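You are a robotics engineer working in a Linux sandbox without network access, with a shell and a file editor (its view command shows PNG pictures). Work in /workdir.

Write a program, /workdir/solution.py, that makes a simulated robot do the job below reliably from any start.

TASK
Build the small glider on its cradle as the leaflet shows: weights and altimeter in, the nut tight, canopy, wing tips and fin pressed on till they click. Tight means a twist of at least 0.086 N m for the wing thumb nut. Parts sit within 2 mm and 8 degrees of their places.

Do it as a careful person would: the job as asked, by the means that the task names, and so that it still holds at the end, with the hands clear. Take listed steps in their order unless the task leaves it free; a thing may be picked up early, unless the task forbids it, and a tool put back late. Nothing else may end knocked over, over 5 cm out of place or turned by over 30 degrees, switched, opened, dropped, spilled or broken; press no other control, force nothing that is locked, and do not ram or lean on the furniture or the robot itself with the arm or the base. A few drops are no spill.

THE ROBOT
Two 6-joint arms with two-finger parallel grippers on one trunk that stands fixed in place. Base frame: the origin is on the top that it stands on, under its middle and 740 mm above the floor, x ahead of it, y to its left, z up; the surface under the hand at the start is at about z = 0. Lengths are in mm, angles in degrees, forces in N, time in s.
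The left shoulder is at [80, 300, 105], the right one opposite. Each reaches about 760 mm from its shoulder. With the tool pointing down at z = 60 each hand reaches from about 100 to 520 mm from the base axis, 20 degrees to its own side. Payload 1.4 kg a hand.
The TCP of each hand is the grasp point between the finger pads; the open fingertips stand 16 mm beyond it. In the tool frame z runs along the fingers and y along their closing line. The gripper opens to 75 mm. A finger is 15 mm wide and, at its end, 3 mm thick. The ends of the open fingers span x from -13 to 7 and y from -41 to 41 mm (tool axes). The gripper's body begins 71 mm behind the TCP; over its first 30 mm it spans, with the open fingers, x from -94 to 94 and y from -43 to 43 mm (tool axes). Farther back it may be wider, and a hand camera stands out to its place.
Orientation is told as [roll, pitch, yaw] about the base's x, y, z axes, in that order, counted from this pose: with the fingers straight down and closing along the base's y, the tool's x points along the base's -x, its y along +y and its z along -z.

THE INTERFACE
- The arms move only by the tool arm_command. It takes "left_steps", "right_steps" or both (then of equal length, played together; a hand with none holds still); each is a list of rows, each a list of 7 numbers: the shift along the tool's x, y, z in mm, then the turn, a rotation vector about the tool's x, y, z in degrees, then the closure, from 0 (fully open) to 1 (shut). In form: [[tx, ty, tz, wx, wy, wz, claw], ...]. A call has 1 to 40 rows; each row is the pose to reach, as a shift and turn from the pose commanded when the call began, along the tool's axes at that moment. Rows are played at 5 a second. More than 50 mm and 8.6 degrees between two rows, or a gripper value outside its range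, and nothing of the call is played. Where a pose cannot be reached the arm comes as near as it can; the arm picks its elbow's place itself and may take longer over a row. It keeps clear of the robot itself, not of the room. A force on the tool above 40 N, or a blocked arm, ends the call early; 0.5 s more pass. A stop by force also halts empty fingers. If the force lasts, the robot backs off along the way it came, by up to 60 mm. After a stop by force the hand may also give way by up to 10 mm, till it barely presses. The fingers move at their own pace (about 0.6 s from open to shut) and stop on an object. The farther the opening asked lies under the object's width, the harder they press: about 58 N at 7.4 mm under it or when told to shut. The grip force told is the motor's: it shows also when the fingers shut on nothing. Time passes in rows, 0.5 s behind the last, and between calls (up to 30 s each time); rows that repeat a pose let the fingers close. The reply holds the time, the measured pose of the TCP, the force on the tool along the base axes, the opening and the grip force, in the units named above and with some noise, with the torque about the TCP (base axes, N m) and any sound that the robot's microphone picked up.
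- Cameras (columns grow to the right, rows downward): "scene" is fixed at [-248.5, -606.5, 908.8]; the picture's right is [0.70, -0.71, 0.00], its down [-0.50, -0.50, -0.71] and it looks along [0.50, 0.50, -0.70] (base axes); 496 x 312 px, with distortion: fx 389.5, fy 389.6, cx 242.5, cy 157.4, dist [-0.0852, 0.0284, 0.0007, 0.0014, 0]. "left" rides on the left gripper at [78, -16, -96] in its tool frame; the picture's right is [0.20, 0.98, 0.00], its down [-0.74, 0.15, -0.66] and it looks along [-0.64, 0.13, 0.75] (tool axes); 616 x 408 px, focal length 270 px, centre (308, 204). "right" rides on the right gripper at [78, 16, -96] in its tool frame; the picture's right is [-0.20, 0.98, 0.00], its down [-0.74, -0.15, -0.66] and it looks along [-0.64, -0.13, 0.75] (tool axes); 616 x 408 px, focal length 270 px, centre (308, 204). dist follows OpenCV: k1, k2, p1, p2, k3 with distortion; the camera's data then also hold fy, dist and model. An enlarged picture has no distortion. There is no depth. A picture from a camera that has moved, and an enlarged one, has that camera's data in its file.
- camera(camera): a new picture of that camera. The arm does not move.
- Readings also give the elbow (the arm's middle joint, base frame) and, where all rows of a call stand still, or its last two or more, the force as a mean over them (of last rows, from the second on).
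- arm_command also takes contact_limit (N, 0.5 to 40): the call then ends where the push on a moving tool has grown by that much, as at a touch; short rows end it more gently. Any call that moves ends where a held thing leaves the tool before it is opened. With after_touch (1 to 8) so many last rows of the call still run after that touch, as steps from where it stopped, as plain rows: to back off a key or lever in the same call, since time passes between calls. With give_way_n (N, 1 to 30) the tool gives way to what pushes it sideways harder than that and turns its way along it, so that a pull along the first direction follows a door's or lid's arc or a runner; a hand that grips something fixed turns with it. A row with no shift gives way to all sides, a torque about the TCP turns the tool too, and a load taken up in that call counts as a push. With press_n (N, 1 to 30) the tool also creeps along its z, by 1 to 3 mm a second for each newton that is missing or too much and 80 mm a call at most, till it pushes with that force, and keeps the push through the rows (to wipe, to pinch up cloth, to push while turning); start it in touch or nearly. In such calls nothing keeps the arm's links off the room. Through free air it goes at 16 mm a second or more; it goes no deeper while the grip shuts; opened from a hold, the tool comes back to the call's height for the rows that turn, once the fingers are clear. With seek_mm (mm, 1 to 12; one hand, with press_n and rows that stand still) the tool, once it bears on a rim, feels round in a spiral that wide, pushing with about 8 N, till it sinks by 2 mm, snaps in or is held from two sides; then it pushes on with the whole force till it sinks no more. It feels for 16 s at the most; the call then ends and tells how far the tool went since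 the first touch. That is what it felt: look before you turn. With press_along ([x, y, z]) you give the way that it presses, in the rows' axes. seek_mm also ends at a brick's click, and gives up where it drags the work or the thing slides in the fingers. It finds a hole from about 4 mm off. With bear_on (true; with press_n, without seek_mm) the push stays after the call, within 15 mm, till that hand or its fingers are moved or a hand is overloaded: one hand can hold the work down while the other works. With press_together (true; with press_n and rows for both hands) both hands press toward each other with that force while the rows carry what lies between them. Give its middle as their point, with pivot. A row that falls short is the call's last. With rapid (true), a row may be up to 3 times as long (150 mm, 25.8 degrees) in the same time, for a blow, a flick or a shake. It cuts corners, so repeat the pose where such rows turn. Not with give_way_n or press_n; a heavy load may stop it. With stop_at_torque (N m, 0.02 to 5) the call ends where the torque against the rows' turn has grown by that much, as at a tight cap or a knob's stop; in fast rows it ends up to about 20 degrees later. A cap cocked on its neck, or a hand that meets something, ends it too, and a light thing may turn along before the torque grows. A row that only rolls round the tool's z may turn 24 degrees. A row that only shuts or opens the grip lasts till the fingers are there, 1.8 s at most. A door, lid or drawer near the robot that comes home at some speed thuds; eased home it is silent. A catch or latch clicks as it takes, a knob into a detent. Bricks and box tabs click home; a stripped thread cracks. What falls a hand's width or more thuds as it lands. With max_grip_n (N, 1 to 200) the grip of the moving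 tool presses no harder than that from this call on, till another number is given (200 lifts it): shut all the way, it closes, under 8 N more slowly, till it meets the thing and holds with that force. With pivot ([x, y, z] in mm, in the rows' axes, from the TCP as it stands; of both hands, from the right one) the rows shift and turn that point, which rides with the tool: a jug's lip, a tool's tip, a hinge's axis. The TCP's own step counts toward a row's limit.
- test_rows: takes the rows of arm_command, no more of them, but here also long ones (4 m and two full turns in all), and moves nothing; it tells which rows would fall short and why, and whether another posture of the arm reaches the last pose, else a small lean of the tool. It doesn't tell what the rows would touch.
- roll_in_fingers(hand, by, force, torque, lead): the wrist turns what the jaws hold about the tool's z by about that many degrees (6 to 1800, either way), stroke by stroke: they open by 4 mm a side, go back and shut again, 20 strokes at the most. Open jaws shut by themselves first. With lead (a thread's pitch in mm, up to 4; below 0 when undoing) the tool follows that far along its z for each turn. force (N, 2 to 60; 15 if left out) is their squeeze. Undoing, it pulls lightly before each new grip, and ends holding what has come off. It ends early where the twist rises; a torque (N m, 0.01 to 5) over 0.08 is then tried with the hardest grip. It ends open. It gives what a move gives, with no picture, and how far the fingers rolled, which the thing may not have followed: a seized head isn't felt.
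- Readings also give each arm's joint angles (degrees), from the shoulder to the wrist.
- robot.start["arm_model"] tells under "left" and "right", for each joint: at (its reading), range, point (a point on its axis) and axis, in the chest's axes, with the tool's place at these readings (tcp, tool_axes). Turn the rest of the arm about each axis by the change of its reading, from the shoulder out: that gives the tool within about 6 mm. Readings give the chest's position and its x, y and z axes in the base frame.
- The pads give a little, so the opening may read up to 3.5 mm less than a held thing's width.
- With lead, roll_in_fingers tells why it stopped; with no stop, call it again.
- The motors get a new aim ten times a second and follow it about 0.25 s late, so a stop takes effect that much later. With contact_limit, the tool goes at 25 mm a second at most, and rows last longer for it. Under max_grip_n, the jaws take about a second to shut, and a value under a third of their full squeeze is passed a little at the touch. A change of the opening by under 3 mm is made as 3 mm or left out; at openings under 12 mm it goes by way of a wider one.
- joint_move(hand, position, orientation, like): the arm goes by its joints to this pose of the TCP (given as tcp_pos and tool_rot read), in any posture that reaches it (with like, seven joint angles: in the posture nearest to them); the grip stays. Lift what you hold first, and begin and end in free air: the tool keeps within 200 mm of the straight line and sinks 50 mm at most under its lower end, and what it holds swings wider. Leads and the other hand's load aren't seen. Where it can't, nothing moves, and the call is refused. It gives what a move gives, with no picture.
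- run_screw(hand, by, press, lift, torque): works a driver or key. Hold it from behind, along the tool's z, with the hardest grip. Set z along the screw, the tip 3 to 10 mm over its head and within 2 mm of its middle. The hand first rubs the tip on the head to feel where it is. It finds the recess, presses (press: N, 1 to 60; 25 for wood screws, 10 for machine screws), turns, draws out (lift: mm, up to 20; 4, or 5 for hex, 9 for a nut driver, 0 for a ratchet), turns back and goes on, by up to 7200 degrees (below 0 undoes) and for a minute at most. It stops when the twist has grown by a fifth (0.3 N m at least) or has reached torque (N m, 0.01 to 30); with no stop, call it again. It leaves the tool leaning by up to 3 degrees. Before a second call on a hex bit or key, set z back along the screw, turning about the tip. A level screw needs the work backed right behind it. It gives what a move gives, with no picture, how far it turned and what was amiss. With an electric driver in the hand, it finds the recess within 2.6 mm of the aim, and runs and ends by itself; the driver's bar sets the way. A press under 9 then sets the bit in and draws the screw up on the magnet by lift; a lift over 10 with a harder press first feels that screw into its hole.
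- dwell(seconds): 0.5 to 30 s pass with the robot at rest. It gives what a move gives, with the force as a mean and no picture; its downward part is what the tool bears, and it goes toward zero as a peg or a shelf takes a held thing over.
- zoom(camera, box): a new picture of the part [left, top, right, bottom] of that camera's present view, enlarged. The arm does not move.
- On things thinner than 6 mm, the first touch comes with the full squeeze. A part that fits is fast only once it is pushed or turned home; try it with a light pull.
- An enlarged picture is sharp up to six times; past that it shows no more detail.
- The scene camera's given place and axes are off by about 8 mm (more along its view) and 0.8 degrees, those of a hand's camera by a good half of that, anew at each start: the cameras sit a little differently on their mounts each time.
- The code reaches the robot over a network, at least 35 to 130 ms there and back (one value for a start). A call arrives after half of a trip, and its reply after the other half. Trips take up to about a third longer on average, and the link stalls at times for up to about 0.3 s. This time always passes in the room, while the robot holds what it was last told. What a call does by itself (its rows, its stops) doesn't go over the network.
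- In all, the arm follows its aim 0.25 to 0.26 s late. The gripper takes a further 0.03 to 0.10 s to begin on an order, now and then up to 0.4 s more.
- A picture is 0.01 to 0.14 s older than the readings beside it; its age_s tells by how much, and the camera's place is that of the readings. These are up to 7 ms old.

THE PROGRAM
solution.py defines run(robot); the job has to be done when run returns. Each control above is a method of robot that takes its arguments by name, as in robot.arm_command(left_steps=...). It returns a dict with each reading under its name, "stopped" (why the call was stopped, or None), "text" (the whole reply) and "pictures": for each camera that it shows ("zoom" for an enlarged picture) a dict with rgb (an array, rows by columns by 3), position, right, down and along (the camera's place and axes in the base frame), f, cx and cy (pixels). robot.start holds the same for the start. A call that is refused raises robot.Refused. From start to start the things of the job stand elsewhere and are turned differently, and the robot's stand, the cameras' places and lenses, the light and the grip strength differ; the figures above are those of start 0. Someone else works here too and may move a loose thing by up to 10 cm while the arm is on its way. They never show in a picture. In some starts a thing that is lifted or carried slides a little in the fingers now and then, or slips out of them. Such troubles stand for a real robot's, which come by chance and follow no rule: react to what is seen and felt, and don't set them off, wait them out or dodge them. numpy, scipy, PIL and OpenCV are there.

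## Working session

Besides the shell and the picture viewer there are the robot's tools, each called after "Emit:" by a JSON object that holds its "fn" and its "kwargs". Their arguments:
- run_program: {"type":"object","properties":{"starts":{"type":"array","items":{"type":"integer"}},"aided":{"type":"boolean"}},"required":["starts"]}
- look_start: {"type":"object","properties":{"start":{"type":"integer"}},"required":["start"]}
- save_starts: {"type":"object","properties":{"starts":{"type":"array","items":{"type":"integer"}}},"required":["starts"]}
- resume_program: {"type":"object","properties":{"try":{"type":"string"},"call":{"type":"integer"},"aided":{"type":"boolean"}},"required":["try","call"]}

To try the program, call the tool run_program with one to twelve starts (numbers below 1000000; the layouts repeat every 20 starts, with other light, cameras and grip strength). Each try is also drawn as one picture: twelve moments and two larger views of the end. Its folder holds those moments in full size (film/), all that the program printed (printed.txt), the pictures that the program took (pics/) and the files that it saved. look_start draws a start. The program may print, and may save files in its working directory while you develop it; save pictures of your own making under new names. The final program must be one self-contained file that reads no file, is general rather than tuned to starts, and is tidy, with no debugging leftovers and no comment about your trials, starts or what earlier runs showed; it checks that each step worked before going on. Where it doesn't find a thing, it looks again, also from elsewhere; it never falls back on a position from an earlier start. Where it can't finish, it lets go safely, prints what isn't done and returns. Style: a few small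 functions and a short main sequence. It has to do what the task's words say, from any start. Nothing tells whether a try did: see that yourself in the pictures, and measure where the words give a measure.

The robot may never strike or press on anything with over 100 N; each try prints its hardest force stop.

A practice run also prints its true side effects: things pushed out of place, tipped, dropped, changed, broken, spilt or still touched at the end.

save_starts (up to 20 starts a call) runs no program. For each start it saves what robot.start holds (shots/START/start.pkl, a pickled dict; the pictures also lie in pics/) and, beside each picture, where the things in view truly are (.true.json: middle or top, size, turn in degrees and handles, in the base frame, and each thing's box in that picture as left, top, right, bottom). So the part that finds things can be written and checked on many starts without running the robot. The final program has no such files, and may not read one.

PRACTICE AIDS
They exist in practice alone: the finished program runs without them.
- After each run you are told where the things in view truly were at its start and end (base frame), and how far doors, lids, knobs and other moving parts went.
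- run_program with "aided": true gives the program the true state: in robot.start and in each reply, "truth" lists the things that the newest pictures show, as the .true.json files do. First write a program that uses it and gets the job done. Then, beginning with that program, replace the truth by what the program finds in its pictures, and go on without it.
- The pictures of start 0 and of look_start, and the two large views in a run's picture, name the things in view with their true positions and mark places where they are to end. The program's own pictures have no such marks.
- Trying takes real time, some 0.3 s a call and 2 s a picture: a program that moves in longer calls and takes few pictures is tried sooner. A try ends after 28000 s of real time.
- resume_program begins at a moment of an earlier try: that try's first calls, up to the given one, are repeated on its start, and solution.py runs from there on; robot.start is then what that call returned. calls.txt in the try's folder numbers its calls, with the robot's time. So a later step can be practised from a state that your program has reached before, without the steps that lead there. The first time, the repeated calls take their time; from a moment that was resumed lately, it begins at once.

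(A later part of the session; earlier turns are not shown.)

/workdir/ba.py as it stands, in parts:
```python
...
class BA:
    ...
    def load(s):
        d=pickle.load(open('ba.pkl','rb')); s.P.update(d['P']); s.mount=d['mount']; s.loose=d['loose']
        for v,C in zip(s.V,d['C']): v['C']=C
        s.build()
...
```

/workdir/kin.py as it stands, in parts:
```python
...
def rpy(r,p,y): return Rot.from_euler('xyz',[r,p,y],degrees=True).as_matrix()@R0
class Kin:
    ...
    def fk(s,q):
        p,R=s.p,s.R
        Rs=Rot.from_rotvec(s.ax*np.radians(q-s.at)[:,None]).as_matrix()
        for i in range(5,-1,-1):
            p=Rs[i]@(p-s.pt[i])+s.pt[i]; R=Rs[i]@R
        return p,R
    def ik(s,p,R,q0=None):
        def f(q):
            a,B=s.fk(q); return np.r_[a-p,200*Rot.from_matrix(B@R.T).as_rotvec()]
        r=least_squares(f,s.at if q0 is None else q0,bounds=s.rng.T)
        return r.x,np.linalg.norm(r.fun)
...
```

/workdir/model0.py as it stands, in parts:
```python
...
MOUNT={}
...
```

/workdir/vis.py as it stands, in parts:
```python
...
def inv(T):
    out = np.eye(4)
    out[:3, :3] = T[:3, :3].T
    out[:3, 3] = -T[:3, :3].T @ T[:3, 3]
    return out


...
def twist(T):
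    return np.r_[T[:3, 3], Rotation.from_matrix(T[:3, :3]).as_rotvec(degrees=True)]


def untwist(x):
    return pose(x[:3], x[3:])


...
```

```bash
cd /workdir; cat > t.py <<'E'
from model0 import *
from kin import *
np.set_printoptions(linewidth=200,suppress=True,precision=2)
L=pickle.load(open('runs/008_start6/log.pkl','rb')); st=pickle.load(open('shots/6/start.pkl','rb')); h='right'; k=Kin(st,h)
def camT(p):
    T=np.eye(4); T[:3,:3]=Rotation.from_matrix(np.array([p['right'],p['down'],p['along']]).T).as_matrix(); T[:3,3]=p['position']; return T
def tcp(r):
    T=np.eye(4); T[:3,:3]=rpy(*r[h+'_tool_rot']); T[:3,3]=r[h+'_tcp_pos']; return T
X=np.array([twist(inv(MOUNT[h])@inv(tcp(l['r']))@camT(l['pic'])) for l in L]); print('mount',X.mean(0),X.std(0)); M=MOUNT[h]@untwist(X.mean(0))
def jac(q):
    p,R=k.fk(q); J=[]
    for i in range(6):
        a,B=k.fk(q+np.eye(6)[i]*.01); J.append(np.r_[(a-p)/1000,Rotation.from_matrix(B@R.T).as_rotvec()]/np.radians(.01))
    return np.array(J).T
for i,l in enumerate(L):
    T=camT(l['pic'])@inv(M); q=k.ik(T[:3,3],T[:3,:3],l['cmd'][-1])[0]; c=l['cmd'][-1]
    tau=jac(q).T@np.r_[l['r'][h+'_force'],l['r'][h+'_moment']]
    l['q']=q;l['tau']=tau
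    if i<55 or l['tag']!='tri': print(l['tag'].ljust(6),(c-L[0]['cmd'][0])[0].round(2) if l['tag']=='tri' else '',c-q,'dp',T[:3,3]-k.fk(c)[0],'tau',tau if l['tag'] in('press','tri') else '')
E
python3 t.py | cut -c1-150
```

```text
mount [ 0.1  -0.28  0.62  0.1  -0.1   0.16] [0.23 0.34 0.16 0.03 0.03 0.03]
start   [-0.08 -0.83  0.69 -0.14  0.18 -0.48] dp [ 1.    2.61 -1.67] tau 
tri    0.15 [ 0.02 -1.    0.86 -0.3   0.33 -0.34] dp [ 1.22  2.49 -1.79] tau [ 0.03 -0.19 -0.56 -0.39 -0.04 -0.  ]
tri    0.3 [ 0.13 -1.13  0.99 -0.44  0.48 -0.2 ] dp [ 1.33  2.26 -1.91] tau [-0.2  -0.   -0.5  -0.51  0.11 -0.05]
tri    0.45 [ 0.04 -0.84  0.45 -0.32  0.43 -0.07] dp [-0.15  1.31 -2.47] tau [ 0.26 -0.18 -0.5  -0.3  -0.18  0.09]
tri    0.6 [ 0.2  -0.98  0.58 -0.47  0.58  0.09] dp [ 0.19  0.85 -2.59] tau [-0.08 -0.27 -0.66 -0.41  0.02  0.  ]
tri    0.75 [ 0.27 -1.13  0.72 -0.6   0.53  0.11] dp [ 0.61  0.49 -2.75] tau [ 0.05  0.   -0.32 -0.28 -0.02  0.01]
tri    0.9 [ 0.34 -0.61  0.06  0.02  0.49  0.21] dp [ 0.82 -0.07 -2.97] tau [ 0.04 -0.14 -0.79 -0.6  -0.    0.01]
tri    1.05 [ 0.1  -0.77  0.18 -0.18  0.43  0.1 ] dp [-0.21  0.67 -3.16] tau [-0.25  0.13 -0.14 -0.21  0.1  -0.03]
tri    1.2 [ 0.25 -0.91  0.33 -0.32  0.59  0.26] dp [ 0.14  0.34 -3.26] tau [-0.1  -0.03 -0.39 -0.33  0.06 -0.04]
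tri    1.05 [ 0.08 -0.78  0.2  -0.17  0.44  0.1 ] dp [-0.2   0.81 -3.14] tau [ 0.17  0.09 -0.24 -0.28 -0.06 -0.04]
tri    0.9 [-0.07 -0.58  0.02 -0.02  0.28 -0.05] dp [-0.62  1.09 -2.89] tau [-0.04 -0.17 -0.64 -0.47  0.02 -0.06]
tri    0.75 [-0.11 -0.45 -0.15  0.06  0.16 -0.15] dp [-0.89  0.78 -2.94] tau [-0.09  0.16  0.03 -0.12 -0.   -0.  ]
tri    0.6 [-0.17 -0.28 -0.34  0.25 -0.   -0.25] dp [-0.88  0.7  -2.89] tau [-0.01  0.29  0.06 -0.18  0.   -0.  ]
tri    0.45 [-0.12 -0.13 -0.49  0.38  0.11 -0.26] dp [-0.96  0.72 -2.74] tau [ 0.16  0.02  0.12  0.07 -0.08  0.04]
tri    0.3 [-0.25  0.03 -0.64  0.55 -0.05 -0.39] dp [-1.17  0.97 -2.59] tau [0.03 0.33 0.33 0.06 0.02 0.04]
tri    0.15 [-0.33  0.16 -0.67  0.61 -0.22 -0.52] dp [-1.14  1.07 -2.05] tau [ 0.19  0.28  0.6   0.32 -0.12  0.04]
tri    0.0 [-0.29  0.26 -0.2   0.29 -0.26 -0.57] dp [-0.62  1.17  0.37] tau [ 0.1   0.18  0.61  0.41 -0.07  0.04]
tri    -0.15 [-0.39  0.42 -0.37  0.4  -0.42 -0.67] dp [-0.9   1.07  0.53] tau [ 0.1   0.32  0.81  0.5  -0.04  0.03]
tri    -0.3 [-0.24  0.35 -0.16  0.23 -0.32 -0.19] dp [-0.18  0.54  1.06] tau [-0.11 -0.21 -0.41 -0.2   0.12 -0.03]
tri    -0.45 [-0.25  0.51 -0.31  0.3  -0.42 -0.23] dp [-0.35  0.15  1.26] tau [ 0.02 -0.04  0.23  0.25 -0.02  0.08]
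tri    -0.6 [-0.33  0.5  -0.45  0.2  -0.29 -0.34] dp [-1.7   0.2   0.77] tau [ 0.08  0.59  1.07  0.53 -0.05  0.04]
tri    -0.75 [-0.31  0.47 -0.52  0.41 -0.44 -0.36] dp [-0.83  0.2   0.25] tau [ 0.15  0.02  0.07  0.05 -0.04  0.02]
tri    -0.9 [-0.31  0.61 -0.71  0.53 -0.59 -0.42] dp [-0.84 -0.3   0.14] tau [ 0.03  0.26  0.75  0.48 -0.    0.03]
tri    -1.05 [-0.14  0.17  0.02  0.02 -0.51 -0.33] dp [ 0.35 -0.34  0.91] tau [ 0.13  0.04  0.44  0.37 -0.07  0.06]
tri    -1.2 [-0.3   0.33 -0.13  0.19 -0.66 -0.49] dp [0.07 0.17 1.08] tau [ 0.21 -0.12  0.14  0.23 -0.08  0.07]
tri    -1.05 [-0.15  0.17  0.03  0.04 -0.51 -0.34] dp [ 0.4  -0.2   0.96] tau [ 0.1   0.27  0.49  0.21 -0.01  0.01]
tri    -0.9 [ 0.03  0.02  0.18 -0.11 -0.36 -0.17] dp [ 0.84 -0.66  0.85] tau [ 0.03 -0.03  0.14  0.18 -0.04  0.03]
tri    -0.75 [-0.03 -0.09  0.27 -0.12 -0.29 -0.12] dp [ 0.84 -0.1   0.6 ] tau [-0.06 -0.11 -0.64 -0.5   0.04 -0.04]
tri    -0.6 [ 0.12 -0.25  0.44 -0.23 -0.18  0.07] dp [ 1.46 -0.42  0.46] tau [-0.09 -0.34 -0.89 -0.53  0.04 -0.  ]
tri    -0.45 [ 0.14 -0.43  0.61 -0.45  0.01  0.17] dp [ 1.09 -0.21  0.34] tau [ 0.13 -0.05 -0.29 -0.25 -0.05 -0.02]
tri    -0.3 [ 0.18 -0.54  0.46 -0.29  0.07  0.25] dp [ 1.27 -0.19 -0.89] tau [-0.13 -0.27 -0.51 -0.28  0.08 -0.03]
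tri    -0.15 [ 0.23 -0.68  0.52 -0.33  0.22  0.34] dp [ 1.31 -0.09 -1.38] tau [-0.08 -0.28 -0.8  -0.53  0.04 -0.02]
tri    0.0 [ 0.22 -0.86  0.57 -0.54  0.39  0.34] dp [ 0.49 -0.01 -1.94] tau [-0.22 -0.2  -0.61 -0.42  0.1  -0.05]
d1      [-0.06 -0.44 -0.05 -0.15 -0.11  0.08] dp [-0.41 -0.39 -2.47] tau 
d1      [-0.07  0.22  0.07  0.04  0.08  0.12] dp [-0.05  0.61  1.28] tau 
d1      [-0.02 -0.68  0.14 -0.08  0.02  0.08] dp [ 0.36  0.45 -2.88] tau 
d1      [-0.21  0.34 -0.51 -0.04 -0.36 -0.1 ] dp [-1.88 -1.32 -0.13] tau 
d1      [ 0.13  0.11  0.4  -0.09 -0.11  0.07] dp [ 1.58 -0.05  2.02] tau 
d2      [-0.12  0.    0.04 -0.1  -0.07 -0.1 ] dp [-0.54  0.23  0.26] tau 
d2      [ 0.08  0.16 -0.14 -0.06  0.15  0.2 ] dp [-0.55 -0.7   0.36] tau 
d2      [-0.06 -0.29 -0.22  0.17 -0.02  0.05] dp [-0.14  0.16 -2.36] tau 
d2      [-0.02 -0.04  0.26 -0.1  -0.11 -0.01] dp [0.62 0.26 0.83] tau 
d2      [ 0.1  -0.36  0.29  0.02 -0.11  0.11] dp [ 1.66  0.16 -0.77] tau 
d3      [-0.    0.04 -0.22 -0.02  0.02  0.09] dp [-0.73 -0.61 -0.62] tau 
d3      [ 0.05  0.15 -0.03  0.03 -0.07  0.21] dp [ 0.35 -0.51  0.65] tau 
d3      [-0.01  0.17 -0.22  0.07  0.09  0.1 ] dp [-0.63 -0.22  0.04] tau 
d3      [ 0.14 -0.07 -0.1  -0.01  0.16  0.11] dp [-0.04 -0.56 -0.7 ] tau 
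d3      [ 0.12 -0.15  0.41 -0.23 -0.05  0.07] dp [ 1.12 -0.17  0.88] tau 
plain   [ 0.24  0.43 -0.4  -0.37  0.6   0.13] dp [-2.71 -1.96  1.02] tau 
plain   [-0.45  0.16  1.01 -0.35 -0.23 -0.51] dp [0.6  3.27 4.59] tau 
plain   [ 0.14 -0.01 -0.16 -0.74 -0.21  0.22] dp [-1.75 -3.6   0.01] tau 
plain   [-0.41 -0.5   0.75 -1.03  0.24 -0.48] dp [-3.01  1.85  0.88] tau 
plain   [ 0.1  -1.    0.94 -0.87  0.36 -0.31] dp [-0.13  0.83 -1.09] tau 
slow    [-0.19 -0.83  0.56  0.32 -0.35  0.1 ] dp [ 3.    2.41 -2.47] tau 
slow    [ 0.24 -0.68 -0.83 -0.31  0.4   0.09] dp [-2.89 -2.91 -6.59] tau 
slow    [ 0.05  0.56 -0.17  0.22  0.46  0.14] dp [-0.6   0.69  2.08] tau 
slow    [ 0.38 -0.31 -0.17  0.49  0.3  -0.2 ] dp [ 1.75  0.19 -2.6 ] tau 
slow    [-0.3   0.43 -0.44  0.46 -0.26  0.23] dp [-0.42  0.6   0.27] tau 
slow    [-0.38 -0.97 -0.16 -0.32 -0.59 -0.21] dp [-1.45 -0.48 -5.38] tau 
slow    [ 0.25 -1.21  1.02 -0.84 -0.04 -0.45] dp [ 1.5  -0.21 -1.86] tau 
slow    [-0.19  0.64 -0.33  0.48 -0.25  0.64] dp [0.53 0.21 1.66] tau 
start   [ 0.16  0.97 -0.86  0.58  0.34  0.46] dp [-0.87 -1.17  3.9 ] tau 
d1      [ 0.02 -0.32 -0.14  0.17 -0.    0.02] dp [ 0.25 -0.09 -3.25] tau 
d1      [0.03 0.41 0.09 0.19 0.18 0.14] dp [0.9  0.63 4.2 ] tau 
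d1      [ 0.03 -0.94 -0.13 -0.14 -0.15 -0.19] dp [-0.34 -0.74 -8.96] tau 
d1      [ 0.03  0.42  0.26 -0.27 -0.04  0.1 ] dp [ 0.11 -0.47  4.7 ] tau 
d1      [-0.04 -0.93  0.03 -0.15 -0.4   0.06] dp [ 0.13 -0.91 -7.78] tau 
d2      [ 0.13  0.35 -0.01 -0.27  0.03  0.03] dp [-0.63 -1.52  2.41] tau 
d2      [-0.12  0.05 -0.35  0.14 -0.05 -0.03] dp [-1.12  0.49 -1.49] tau 
d2      [ 0.03 -0.35 -0.11 -0.05 -0.07  0.04] dp [-0.22 -0.67 -3.78] tau 
d2      [ 0.08 -0.19 -0.06  0.24  0.08 -0.07] dp [ 0.83 -0.03 -1.51] tau 
d2      [-0.02 -0.72 -0.19  0.13 -0.12 -0.11] dp [ 0.02 -0.05 -6.88] tau 
d3      [-0.07 -0.13 -0.32  0.14 -0.09 -0.22] dp [-0.8   0.2  -2.79] tau 
d3      [-0.13  0.17  0.1  -0.33 -0.05 -0.03] dp [-1.29  0.6   1.43] tau 
d3      [-0.03 -0.12  0.22 -0.04 -0.02  0.1 ] dp [0.65 0.37 0.32] tau 
d3      [-0.01 -0.16 -0.38 -0.04  0.09 -0.07] dp [-1.61 -0.34 -3.78] tau 
d3      [-0.24 -0.33 -0.12 -0.17 -0.24 -0.19] dp [-1.62  0.95 -3.76] tau 
plain   [-0.56 -0.33  0.27  0.02 -0.36 -0.17] dp [-0.57  4.16 -1.05] tau 
plain   [-0.2  -1.33 -0.2  -0.59 -0.4  -0.32] dp [ -2.87  -0.35 -13.49] tau 
plain   [ 0.02 -0.08 -0.33  0.37  0.09  0.32] dp [ 0.24 -0.09 -2.08] tau 
plain   [ 0.08 -1.36  0.83  0.3  -0.4  -0.3 ] dp [ 4.82  0.41 -5.73] tau 
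plain   [ 0.13 -0.99  0.3  -0.16 -0.29 -0.16] dp [ 1.38 -1.42 -6.62] tau 
slow    [-0.21 -0.88 -0.56 -0.41  0.08 -0.36] dp [ -3.76   0.89 -11.87] tau 
slow    [-0.16  0.82 -0.51  0.74  0.46  0.38] dp [-0.32  2.53  5.06] tau 
slow    [ 0.22  0.58 -0.73 -0.17 -0.13 -0.  ] dp [-2.21 -3.58  0.05] tau 
slow    [-0.07  0.89  0.14 -0.1  -0.18 -0.24] dp [0.1  0.34 8.1 ] tau 
slow    [ 0.1  -0.64 -0.24 -0.67  0.15 -0.41] dp [-2.96 -1.55 -8.16] tau 
slow    [-0.26  0.8  -0.23  0.15  0.26 -0.25] dp [-1.49  2.86  5.58] tau 
slow    [ 0.18 -1.01 -0.28 -0.13 -0.38  0.09] dp [  0.12  -2.99 -10.45] tau 
slow    [ 0.14 -1.2   0.87 -0.97 -0.72  0.23] dp [ 1.46 -3.15 -6.59] tau 
close   [ 2.26 -0.48  0.3  -0.02 -0.52 -3.38] dp [ 4.62 -8.09 -1.  ] tau 
press   [ 2.34  1.6   2.38 -3.   -0.48 -3.81] dp [ 5.56 -7.66 17.16] tau [-3.54 -3.54 -3.91 -0.07 -0.05  0.81]
press   [ 2.37  3.01  3.03 -4.26 -0.45 -3.94] dp [ 5.76 -7.5  26.12] tau [-3.57 -4.75 -4.7   0.15  0.03  0.86]
press   [ 2.34  3.61  3.43 -5.   -0.45 -4.29] dp [ 5.77 -7.11 30.48] tau [-3.93 -5.22 -4.76  0.53  0.17  0.82]
press   [ 2.39  4.03  3.97 -6.08 -0.44 -4.27] dp [ 5.31 -7.48 34.83] tau [-3.57 -5.85 -5.28  0.51  0.05  0.96]
press   [ 2.4   4.45  4.37 -7.13 -0.44 -4.27] dp [ 4.27 -7.93 38.62] tau [-3.43 -6.71 -5.94  0.67 -0.01  0.95]
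press   [ 2.38  5.    4.68 -7.87 -0.45 -4.48] dp [ 4.04 -7.75 42.37] tau [-3.64 -7.22 -6.    1.05  0.09  0.93]
press   [ 2.41  5.3   4.94 -8.55 -0.56 -5.45] dp [ 3.75 -7.59 44.86] tau [-3.84 -7.16 -5.66  1.27 -0.21  1.15]
press   [ 2.5   5.77  5.52 -9.58 -0.45 -5.9 ] dp [ 3.92 -7.25 49.44] tau [-3.82 -8.55 -7.24  0.93 -0.18  1.2 ]
press   [  2.52   6.25   6.01 -10.54  -0.5   -6.31] dp [ 4.06 -7.12 53.67] tau [-3.85 -9.38 -7.62  1.21 -0.14  1.27]
press   [  3.95   7.79   7.28 -12.75   0.41 -11.65] dp [ 5.21 -6.6  66.1 ] tau [-2.83 -1.03 -0.27  0.46 -0.55  1.4 ]
```

```bash
cd /workdir; ls -la; wc -l *.py
```

```text
total 112
drwxr-xr-x  7 agent agent  4096 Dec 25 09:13 .
drwxr-xr-x 22 root  root   4096 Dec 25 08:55 ..
drwxr-xr-x  2 agent agent  4096 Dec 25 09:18 __pycache__
-rw-r--r--  1 agent agent 12349 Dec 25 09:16 ba.pkl
-rw-r--r--  1 agent agent  4118 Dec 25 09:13 ba.py
-rw-r--r--  1 agent agent  2749 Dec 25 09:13 ba2.py
-rw-r--r--  1 agent agent  1816 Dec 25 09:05 dev.py
-rw-r--r--  1 agent agent  1554 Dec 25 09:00 kin.py
-rw-r--r--  1 agent agent  6706 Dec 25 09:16 model0.py
drwxr-xr-x  2 agent agent  4096 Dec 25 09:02 pics
-rw-r--r--  1 agent agent  1464 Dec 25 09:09 rect.py
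drwxr-xr-x 10 agent agent  4096 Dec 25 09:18 runs
-rw-r--r--  1 agent agent   543 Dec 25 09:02 sheet.py
drwxr-xr-x 22 agent agent  4096 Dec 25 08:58 shots
-rw-r--r--  1 agent agent   704 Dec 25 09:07 show.py
-rw-r--r--  1 agent agent  1903 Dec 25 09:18 solution.py
drwxr-xr-x  3 agent agent  4096 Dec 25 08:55 start0
-rw-r--r--  1 agent agent  1211 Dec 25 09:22 t.py
-rw-r--r--  1 agent agent  1125 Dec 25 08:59 tab.py
-rw-r--r--  1 agent agent  9732 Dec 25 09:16 vis.py
   72 ba.py
   45 ba2.py
   31 dev.py
   32 kin.py
   78 model0.py
   19 rect.py
   11 sheet.py
   12 show.py
   30 solution.py
   19 t.py
   25 tab.py
  215 vis.py
  589 total
```

```bash
cd /workdir; cat kin.py; cat dev.py; cat vis.py
```

```text
import numpy as np, pickle
from scipy.spatial.transform import Rotation as Rot
from scipy.optimize import least_squares
R0=np.diag([-1.,1,-1])
def rpy(r,p,y): return Rot.from_euler('xyz',[r,p,y],degrees=True).as_matrix()@R0
class Kin:
    def __init__(s,start,side):
        m=start['arm_model'][side]; s.m=m
        s.off=np.array(start['chest position'])
        s.idx=[0,1,3,4,5,6]
        s.at=np.array(m['at'])[s.idx]; s.rng=np.array(m['range'])[s.idx]
        s.pt=np.array(m['point'])[s.idx]+s.off; s.ax=np.array(m['axis'])[s.idx]; s.ax/=np.linalg.norm(s.ax,axis=1)[:,None]
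        s.p=np.array(m['tcp'])+s.off; s.R=Rot.from_matrix(np.array(m['tool_axes']).T).as_matrix()
    def fk(s,q):
        p,R=s.p,s.R
        Rs=Rot.from_rotvec(s.ax*np.radians(q-s.at)[:,None]).as_matrix()
        for i in range(5,-1,-1):
            p=Rs[i]@(p-s.pt[i])+s.pt[i]; R=Rs[i]@R
        return p,R
    def ik(s,p,R,q0=None):
        def f(q):
            a,B=s.fk(q); return np.r_[a-p,200*Rot.from_matrix(B@R.T).as_rotvec()]
        r=least_squares(f,s.at if q0 is None else q0,bounds=s.rng.T)
        return r.x,np.linalg.norm(r.fun)
if __name__=='__main__':
    st=pickle.load(open('shots/0/start.pkl','rb'))
    k=Kin(st,'right')
    for pitch in (0,-15,-30):
      print('pitch',pitch)
      for r in (100,150,200,250,300,350,400,450,500,550,600,650):
        ok=[z for z in range(10,400,10) if k.ik(np.array([60+r,-300,z]),rpy(0,pitch,0))[1]<0.5]
        print(r,(min(ok),max(ok)) if ok else None, k.ik(np.array([60+r,-300,80]),rpy(0,pitch,0))[0].round())
import numpy as np, pickle
from kin import *
class Dev:
    def __init__(s,robot):
        s.r=robot; s.k={h:Kin(robot.start,h) for h in ('left','right')}; s.last=robot.start; s.log=[]
    def jm(s,h,p,o):
        q,e=s.k[h].ik(np.array(p,float),rpy(*o))
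        if e>1: print('unreach',h,p,o,e,q.round()); return False
        try: s.last=s.r.joint_move(hand=h,position=list(map(float,p)),orientation=list(map(float,o)))
        except s.r.Refused as e: print('refused',h,p,o,e); return False
        if s.last['stopped']: print('STOP',h,p,o,s.last['stopped'])
        return True
    def views(s,h,name,targets):
        r=s.r.camera(camera=h); pic=r['pictures'][h]; v=dict(name=name,hand=h,read={k:x for k,x in s.last.items() if k!='pictures'},pics=[pic],names=['wide'])
        for n,P,w in targets:
            d=np.array(P)-pic['position']; z=d@pic['along']
            u=pic['cx']+pic['f']*(d@pic['right'])/z; vv=pic['cy']+pic['f']*(d@pic['down'])/z
            H,W=pic['rgb'].shape[:2]
            hw=w/2*pic['f']/z; hh=hw*H/W
            u=np.clip(u,hw,W-hw); vv=np.clip(vv,hh,H-hh)
            try: v['pics'].append(s.r.zoom(camera=h,box=[int(x) for x in (u-hw,vv-hh,u+hw,vv+hh)])['pictures']['zoom']); v['names'].append(n)
            except s.r.Refused as e: print(n,e)
        s.log.append(v); pickle.dump(s.log,open('views.pkl','wb'))
    def look(s,h,name,P,yaw,pitch,z,targets,ang=22):
        R=rpy(0,pitch,yaw); sg=-1 if h=='left' else 1
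        c=R@np.array([78,16*sg,-96.]); al=R@np.array([-.64,-.13*sg,.75]); dn=R@np.array([-.74,-.15*sg,-.66])
        d=al*np.cos(np.radians(ang))-dn*np.sin(np.radians(ang))
        t=(P[2]-(z+c[2]))/d[2]
        p=np.array(P)-t*d-c
        if s.jm(h,p,[0,pitch,yaw]):
            s.r.dwell(seconds=0.5); s.views(h,name,targets); print(name,p.round(),round(t))
import cv2
import numpy as np
from scipy.spatial import ConvexHull
from scipy.spatial.transform import Rotation

UP = np.array([0.0, 0.0, 1.0])


def unit(v):
    v = np.asarray(v, float)
    return v / np.maximum(np.linalg.norm(v, axis=-1, keepdims=True), 1e-12)


def pose(shift=(0, 0, 0), turn=(0, 0, 0)):
    """4x4 pose from a shift and a rotation vector in degrees."""
    T = np.eye(4)
    T[:3, :3] = Rotation.from_rotvec(np.array(turn, float), degrees=True).as_matrix()
    T[:3, 3] = shift
    return T


def inv(T):
    out = np.eye(4)
    out[:3, :3] = T[:3, :3].T
    out[:3, 3] = -T[:3, :3].T @ T[:3, 3]
    return out


def apply(T, points):
    return np.asarray(points, float) @ T[:3, :3].T + T[:3, 3]


def twist(T):
    return np.r_[T[:3, 3], Rotation.from_matrix(T[:3, :3]).as_rotvec(degrees=True)]


def untwist(x):
    return pose(x[:3], x[3:])


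class Solid:
    """Convex hull of points, grown by a fillet radius."""

    def __init__(self, points, colour, fillet=0.0, seen=True):
        self.points, self.colour, self.fillet, self.seen = np.array(points, float), colour, fillet, seen

    def build(self):
        hull = ConvexHull(self.points)
        eq = hull.equations
        self.planes = np.unique(eq.round(5), axis=0) - [0, 0, 0, self.fillet]
        self.edges = [(*np.delete(face, k), eq[i, :3], eq[j, :3])
                      for i, face in enumerate(hull.simplices) for k, j in enumerate(hull.neighbors[i])
                      if i < j and eq[i, :3] @ eq[j, :3] < 0.99995]


class Mark:
    """A line drawn on a face: the rim of a hole or a change of colour."""

    def __init__(self, points, normal=UP, closed=True):
        self.points, self.colour, self.fillet, self.seen, self.planes = np.array(points, float), None, 0.0, True, None
        n = len(self.points)
        self.edges = [(i, (i + 1) % n, np.array(normal, float), np.array(normal, float)) for i in range(n if closed else n - 1)]

    def build(self):
        pass


class Shape:
    def __init__(self, pieces):
        rows, first = [], 0
        for k, p in enumerate(pieces):
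            p.build()
            rows += [(a + first, b + first, n, m, k) for a, b, n, m in p.edges if p.seen]
            first += len(p.points)
        self.pieces = pieces
        self.points = np.vstack([p.points for p in pieces])
        self.ia, self.ib, self.n1, self.n2, self.piece = map(np.array, zip(*rows))
        self.fillet = np.array([p.fillet for p in pieces])[self.piece]
        self.colour = np.array([COLOURS.index(p.colour) for p in pieces])[self.piece]
        bend = (self.n1 * self.n2).sum(1)
        self.crease = ((bend < 0.8) & (self.fillet < 0.9)) | (self.colour == 0)
        self.solids = [p for p in pieces if p.planes is not None]
        self.middles = np.array([(p.points.min(0) + p.points.max(0)) / 2 for p in self.solids])
        self.radii = np.array([np.linalg.norm(p.points - m, axis=1).max() + p.fillet for p, m in zip(self.solids, self.middles)])

    def hides(self, eye, points, margin):
        """Which points lie behind this shape, grown by the margin, as seen from the eye."""
        hidden = np.zeros(len(points), bool)
        rays = points - eye
        lengths = np.linalg.norm(rays, axis=1)
        rays = rays / lengths[:, None]
        to = self.middles - eye
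        along = rays @ to.T
        reach = self.radii + 2 * abs(margin)
        near = ((to ** 2).sum(1) - along ** 2 < reach ** 2) & (along - reach < lengths[:, None])
        for k in np.flatnonzero(near.any(0)):
            i, planes = np.flatnonzero(near[:, k] & ~hidden), self.solids[k].planes
            slope = rays[i] @ planes[:, :3].T
            t = -(planes[:, :3] @ eye + planes[:, 3] - margin) / np.where(abs(slope) < 1e-9, 1e-9, slope)
            enter = np.where(slope < 0, t, 0).max(1)
            hidden[i] = enter < np.minimum(np.where(slope < 0, np.inf, t).min(1), lengths[i])
        return hidden

    def outline(self, eye, spacing):
        """Points along the edges that face the eye, about `spacing` radians apart."""
        a, b = self.points[self.ia], self.points[self.ib]
        ray = (a + b) / 2 - eye
        front1, front2 = (self.n1 * ray).sum(1) < 0, (self.n2 * ray).sum(1) < 0
        rim = front1 != front2
        side = np.cross(b - a, ray)
        facing = -np.minimum((self.n1 * unit(ray)).sum(1), (self.n2 * unit(ray)).sum(1))
        mirror = (self.colour == COLOURS.index("teal")) & (facing < 0.3)
        count = np.linalg.norm(side, axis=1) / (ray ** 2).sum(1) / spacing * ((rim & ~mirror) | (front1 & self.crease))
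        total = np.cumsum(np.minimum(count, 150))
        marks = np.arange(0.5, total[-1])
        e = np.searchsorted(total, marks)
        t = (total[e] - marks) / np.minimum(count[e], 150)
        mean, side = unit(self.n1 + self.n2)[e], unit(side)[e]
        side *= np.sign((side * mean).sum(1) + 1e-9)[:, None]
        points = a[e] + t[:, None] * (b - a)[e] + self.fillet[e, None] * np.where(rim[e, None], side, mean)
        return dict(point=points, along=unit(b - a)[e], out=side, colour=self.colour[e], rim=rim[e], edge=e, t=t)


HUES = dict(red=(0, 13, 0.4), orange=(19, 13, 0.5), brass=(43, 14, 0.4), tan=(33, 16, 0.25), yellow=(50, 14, 0.4),
            green=(120, 25, 0.3), teal=(176, 16, 0.25), blue=(220, 22, 0.3))
COLOURS = [None, "plain", "dark", *HUES]


class Picture:
    def __init__(self, data, grey=None):
        self.f, self.centre = data["f"], np.array([data["cx"], data["cy"]]) - PIXEL
        self.dist = data.get("dist")
        self.read = np.eye(4)
        self.read[:3, :3] = Rotation.from_matrix(np.array([data["right"], data["down"], data["along"]]).T).as_matrix()
        self.read[:3, 3] = data["position"]
        self.rgb = data["rgb"]
        self.size = np.array(self.rgb.shape[1::-1])
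        smooth = cv2.GaussianBlur(self.rgb.astype(np.float32), (0, 0), 0.7)
        self.log = np.log(smooth + 30)
        self.grey = self.white_balance(smooth) if grey is None else grey
        hue, sat, val = cv2.split(cv2.cvtColor(smooth / self.grey, cv2.COLOR_RGB2HSV))
        masks = [np.ones_like(hue), np.ones_like(hue), np.clip((0.75 - val) / 0.2, 0, 1)]
        for mid, width, least in HUES.values():
            off = abs((hue - mid + 180) % 360 - 180)
            masks.append(np.clip((width - off) / 6 + 0.5, 0, 1) * np.clip((sat - least) / 0.15 + 0.5, 0, 1) * (val > 0.15))
        self.masks = np.array(masks)

    @staticmethod
    def white_balance(smooth):
        pixels = smooth[::4, ::4].reshape(-1, 3)
        top = pixels.max(1)
        dull = (pixels.min(1) > 0.6 * top) & (top >= np.percentile(top, 40))
        return np.median(pixels[dull] if dull.any() else pixels, axis=0) + 1

    def project(self, points):
        xy = points[..., :2] / np.maximum(points[..., 2:], 1.0)
        if self.dist is not None:
            r2 = np.minimum((xy ** 2).sum(-1, keepdims=True), 1.5)
            xy = xy * (1 + self.dist[0] * r2 + self.dist[1] * r2 ** 2)
        return xy * self.f + self.centre

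    def inside(self, uv, border=2):
        return ((uv > border) & (uv < self.size - 1 - border)).all(-1)

    def mask_at(self, colour, uv):
        u, v = np.moveaxis(np.clip(np.rint(uv), 0, self.size - 1).astype(int), -1, 0)
        return self.masks[colour, v, u]

    def edges_near(self, uv, normal, colour, rim, reach):
        """Offsets and strengths of the picture's edges along each normal."""
        steps = np.arange(-reach - 2, reach + 3.0)
        line = uv[:, None] + steps[:, None] * normal[:, None]
        across = normal[:, None, ::-1] * [1, -1]
        profile = sum(cv2.remap(self.log, (line + k * across).astype(np.float32), None, cv2.INTER_LINEAR,
                                borderMode=cv2.BORDER_REPLICATE) for k in (-1.5, 0, 1.5)) / 3
        slope = np.linalg.norm(profile[:, 2:] - profile[:, :-2], axis=2)
        before, here, after = slope[:, :-2], slope[:, 1:-1], slope[:, 2:]
        offset = steps[2:-2] + np.clip((after - before) / np.maximum(2 * (2 * here - before - after), 1e-6), -0.5, 0.5)
        strength = np.maximum(here - 0.035, 0)
        strength = strength / (strength + 0.1) * ((here > before) & (here >= after))
        line = line[:, 2:-2]
        own = self.mask_at(colour[:, None], line - 2.5 * normal[:, None])
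        return offset, strength * (0.2 + 0.8 * own)


PIXEL = 0.5


def visible(picture, shape, T, blockers=(), spacing=5):
    """Samples of the shape's visible edges; T and the blockers' poses are in the camera's frame."""
    eye = inv(T)[:3, 3]
    s = shape.outline(eye, spacing / picture.f)
    s["cam"] = apply(T, s["point"])
    s["uv"] = picture.project(s["cam"])
    keep = np.flatnonzero((s["cam"][:, 2] > 30) & picture.inside(s["uv"], 4))
    keep = keep[~shape.hides(eye, s["point"][keep], -0.15)]
    for other, U, margin in blockers:
        V = inv(U)
        keep = keep[~other.hides(V[:3, 3], apply(V, s["cam"][keep]), margin)]
    s = {k: v[keep] for k, v in s.items()}
    step = picture.project(s["cam"] + 0.2 * s["along"] @ T[:3, :3].T) - s["uv"]
    normal = unit(step[:, ::-1] * [1, -1])
    out = picture.project(s["cam"] + 0.2 * s["out"] @ T[:3, :3].T) - s["uv"]
    s["normal"] = normal * np.where((normal * out).sum(1) < 0, -1, 1)[:, None]
    x, y, z = s["cam"].T
    nu, nv = s["normal"].T
    s["pull"] = np.c_[nu, nv, -(nu * x + nv * y) / z] * (picture.f / z)[:, None] @ T[:3, :3]
    return s


def match(offset, strength, expected, sigma):
    """Soft choice among the edges on each normal: their mean offset and how sure the match is."""
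    w = strength * np.exp(-0.5 * ((offset - expected[:, None]) / sigma) ** 2)
    total = w.sum(1)
    return (w * offset).sum(1) / (total + 1e-12), total / (total + 0.15)
```

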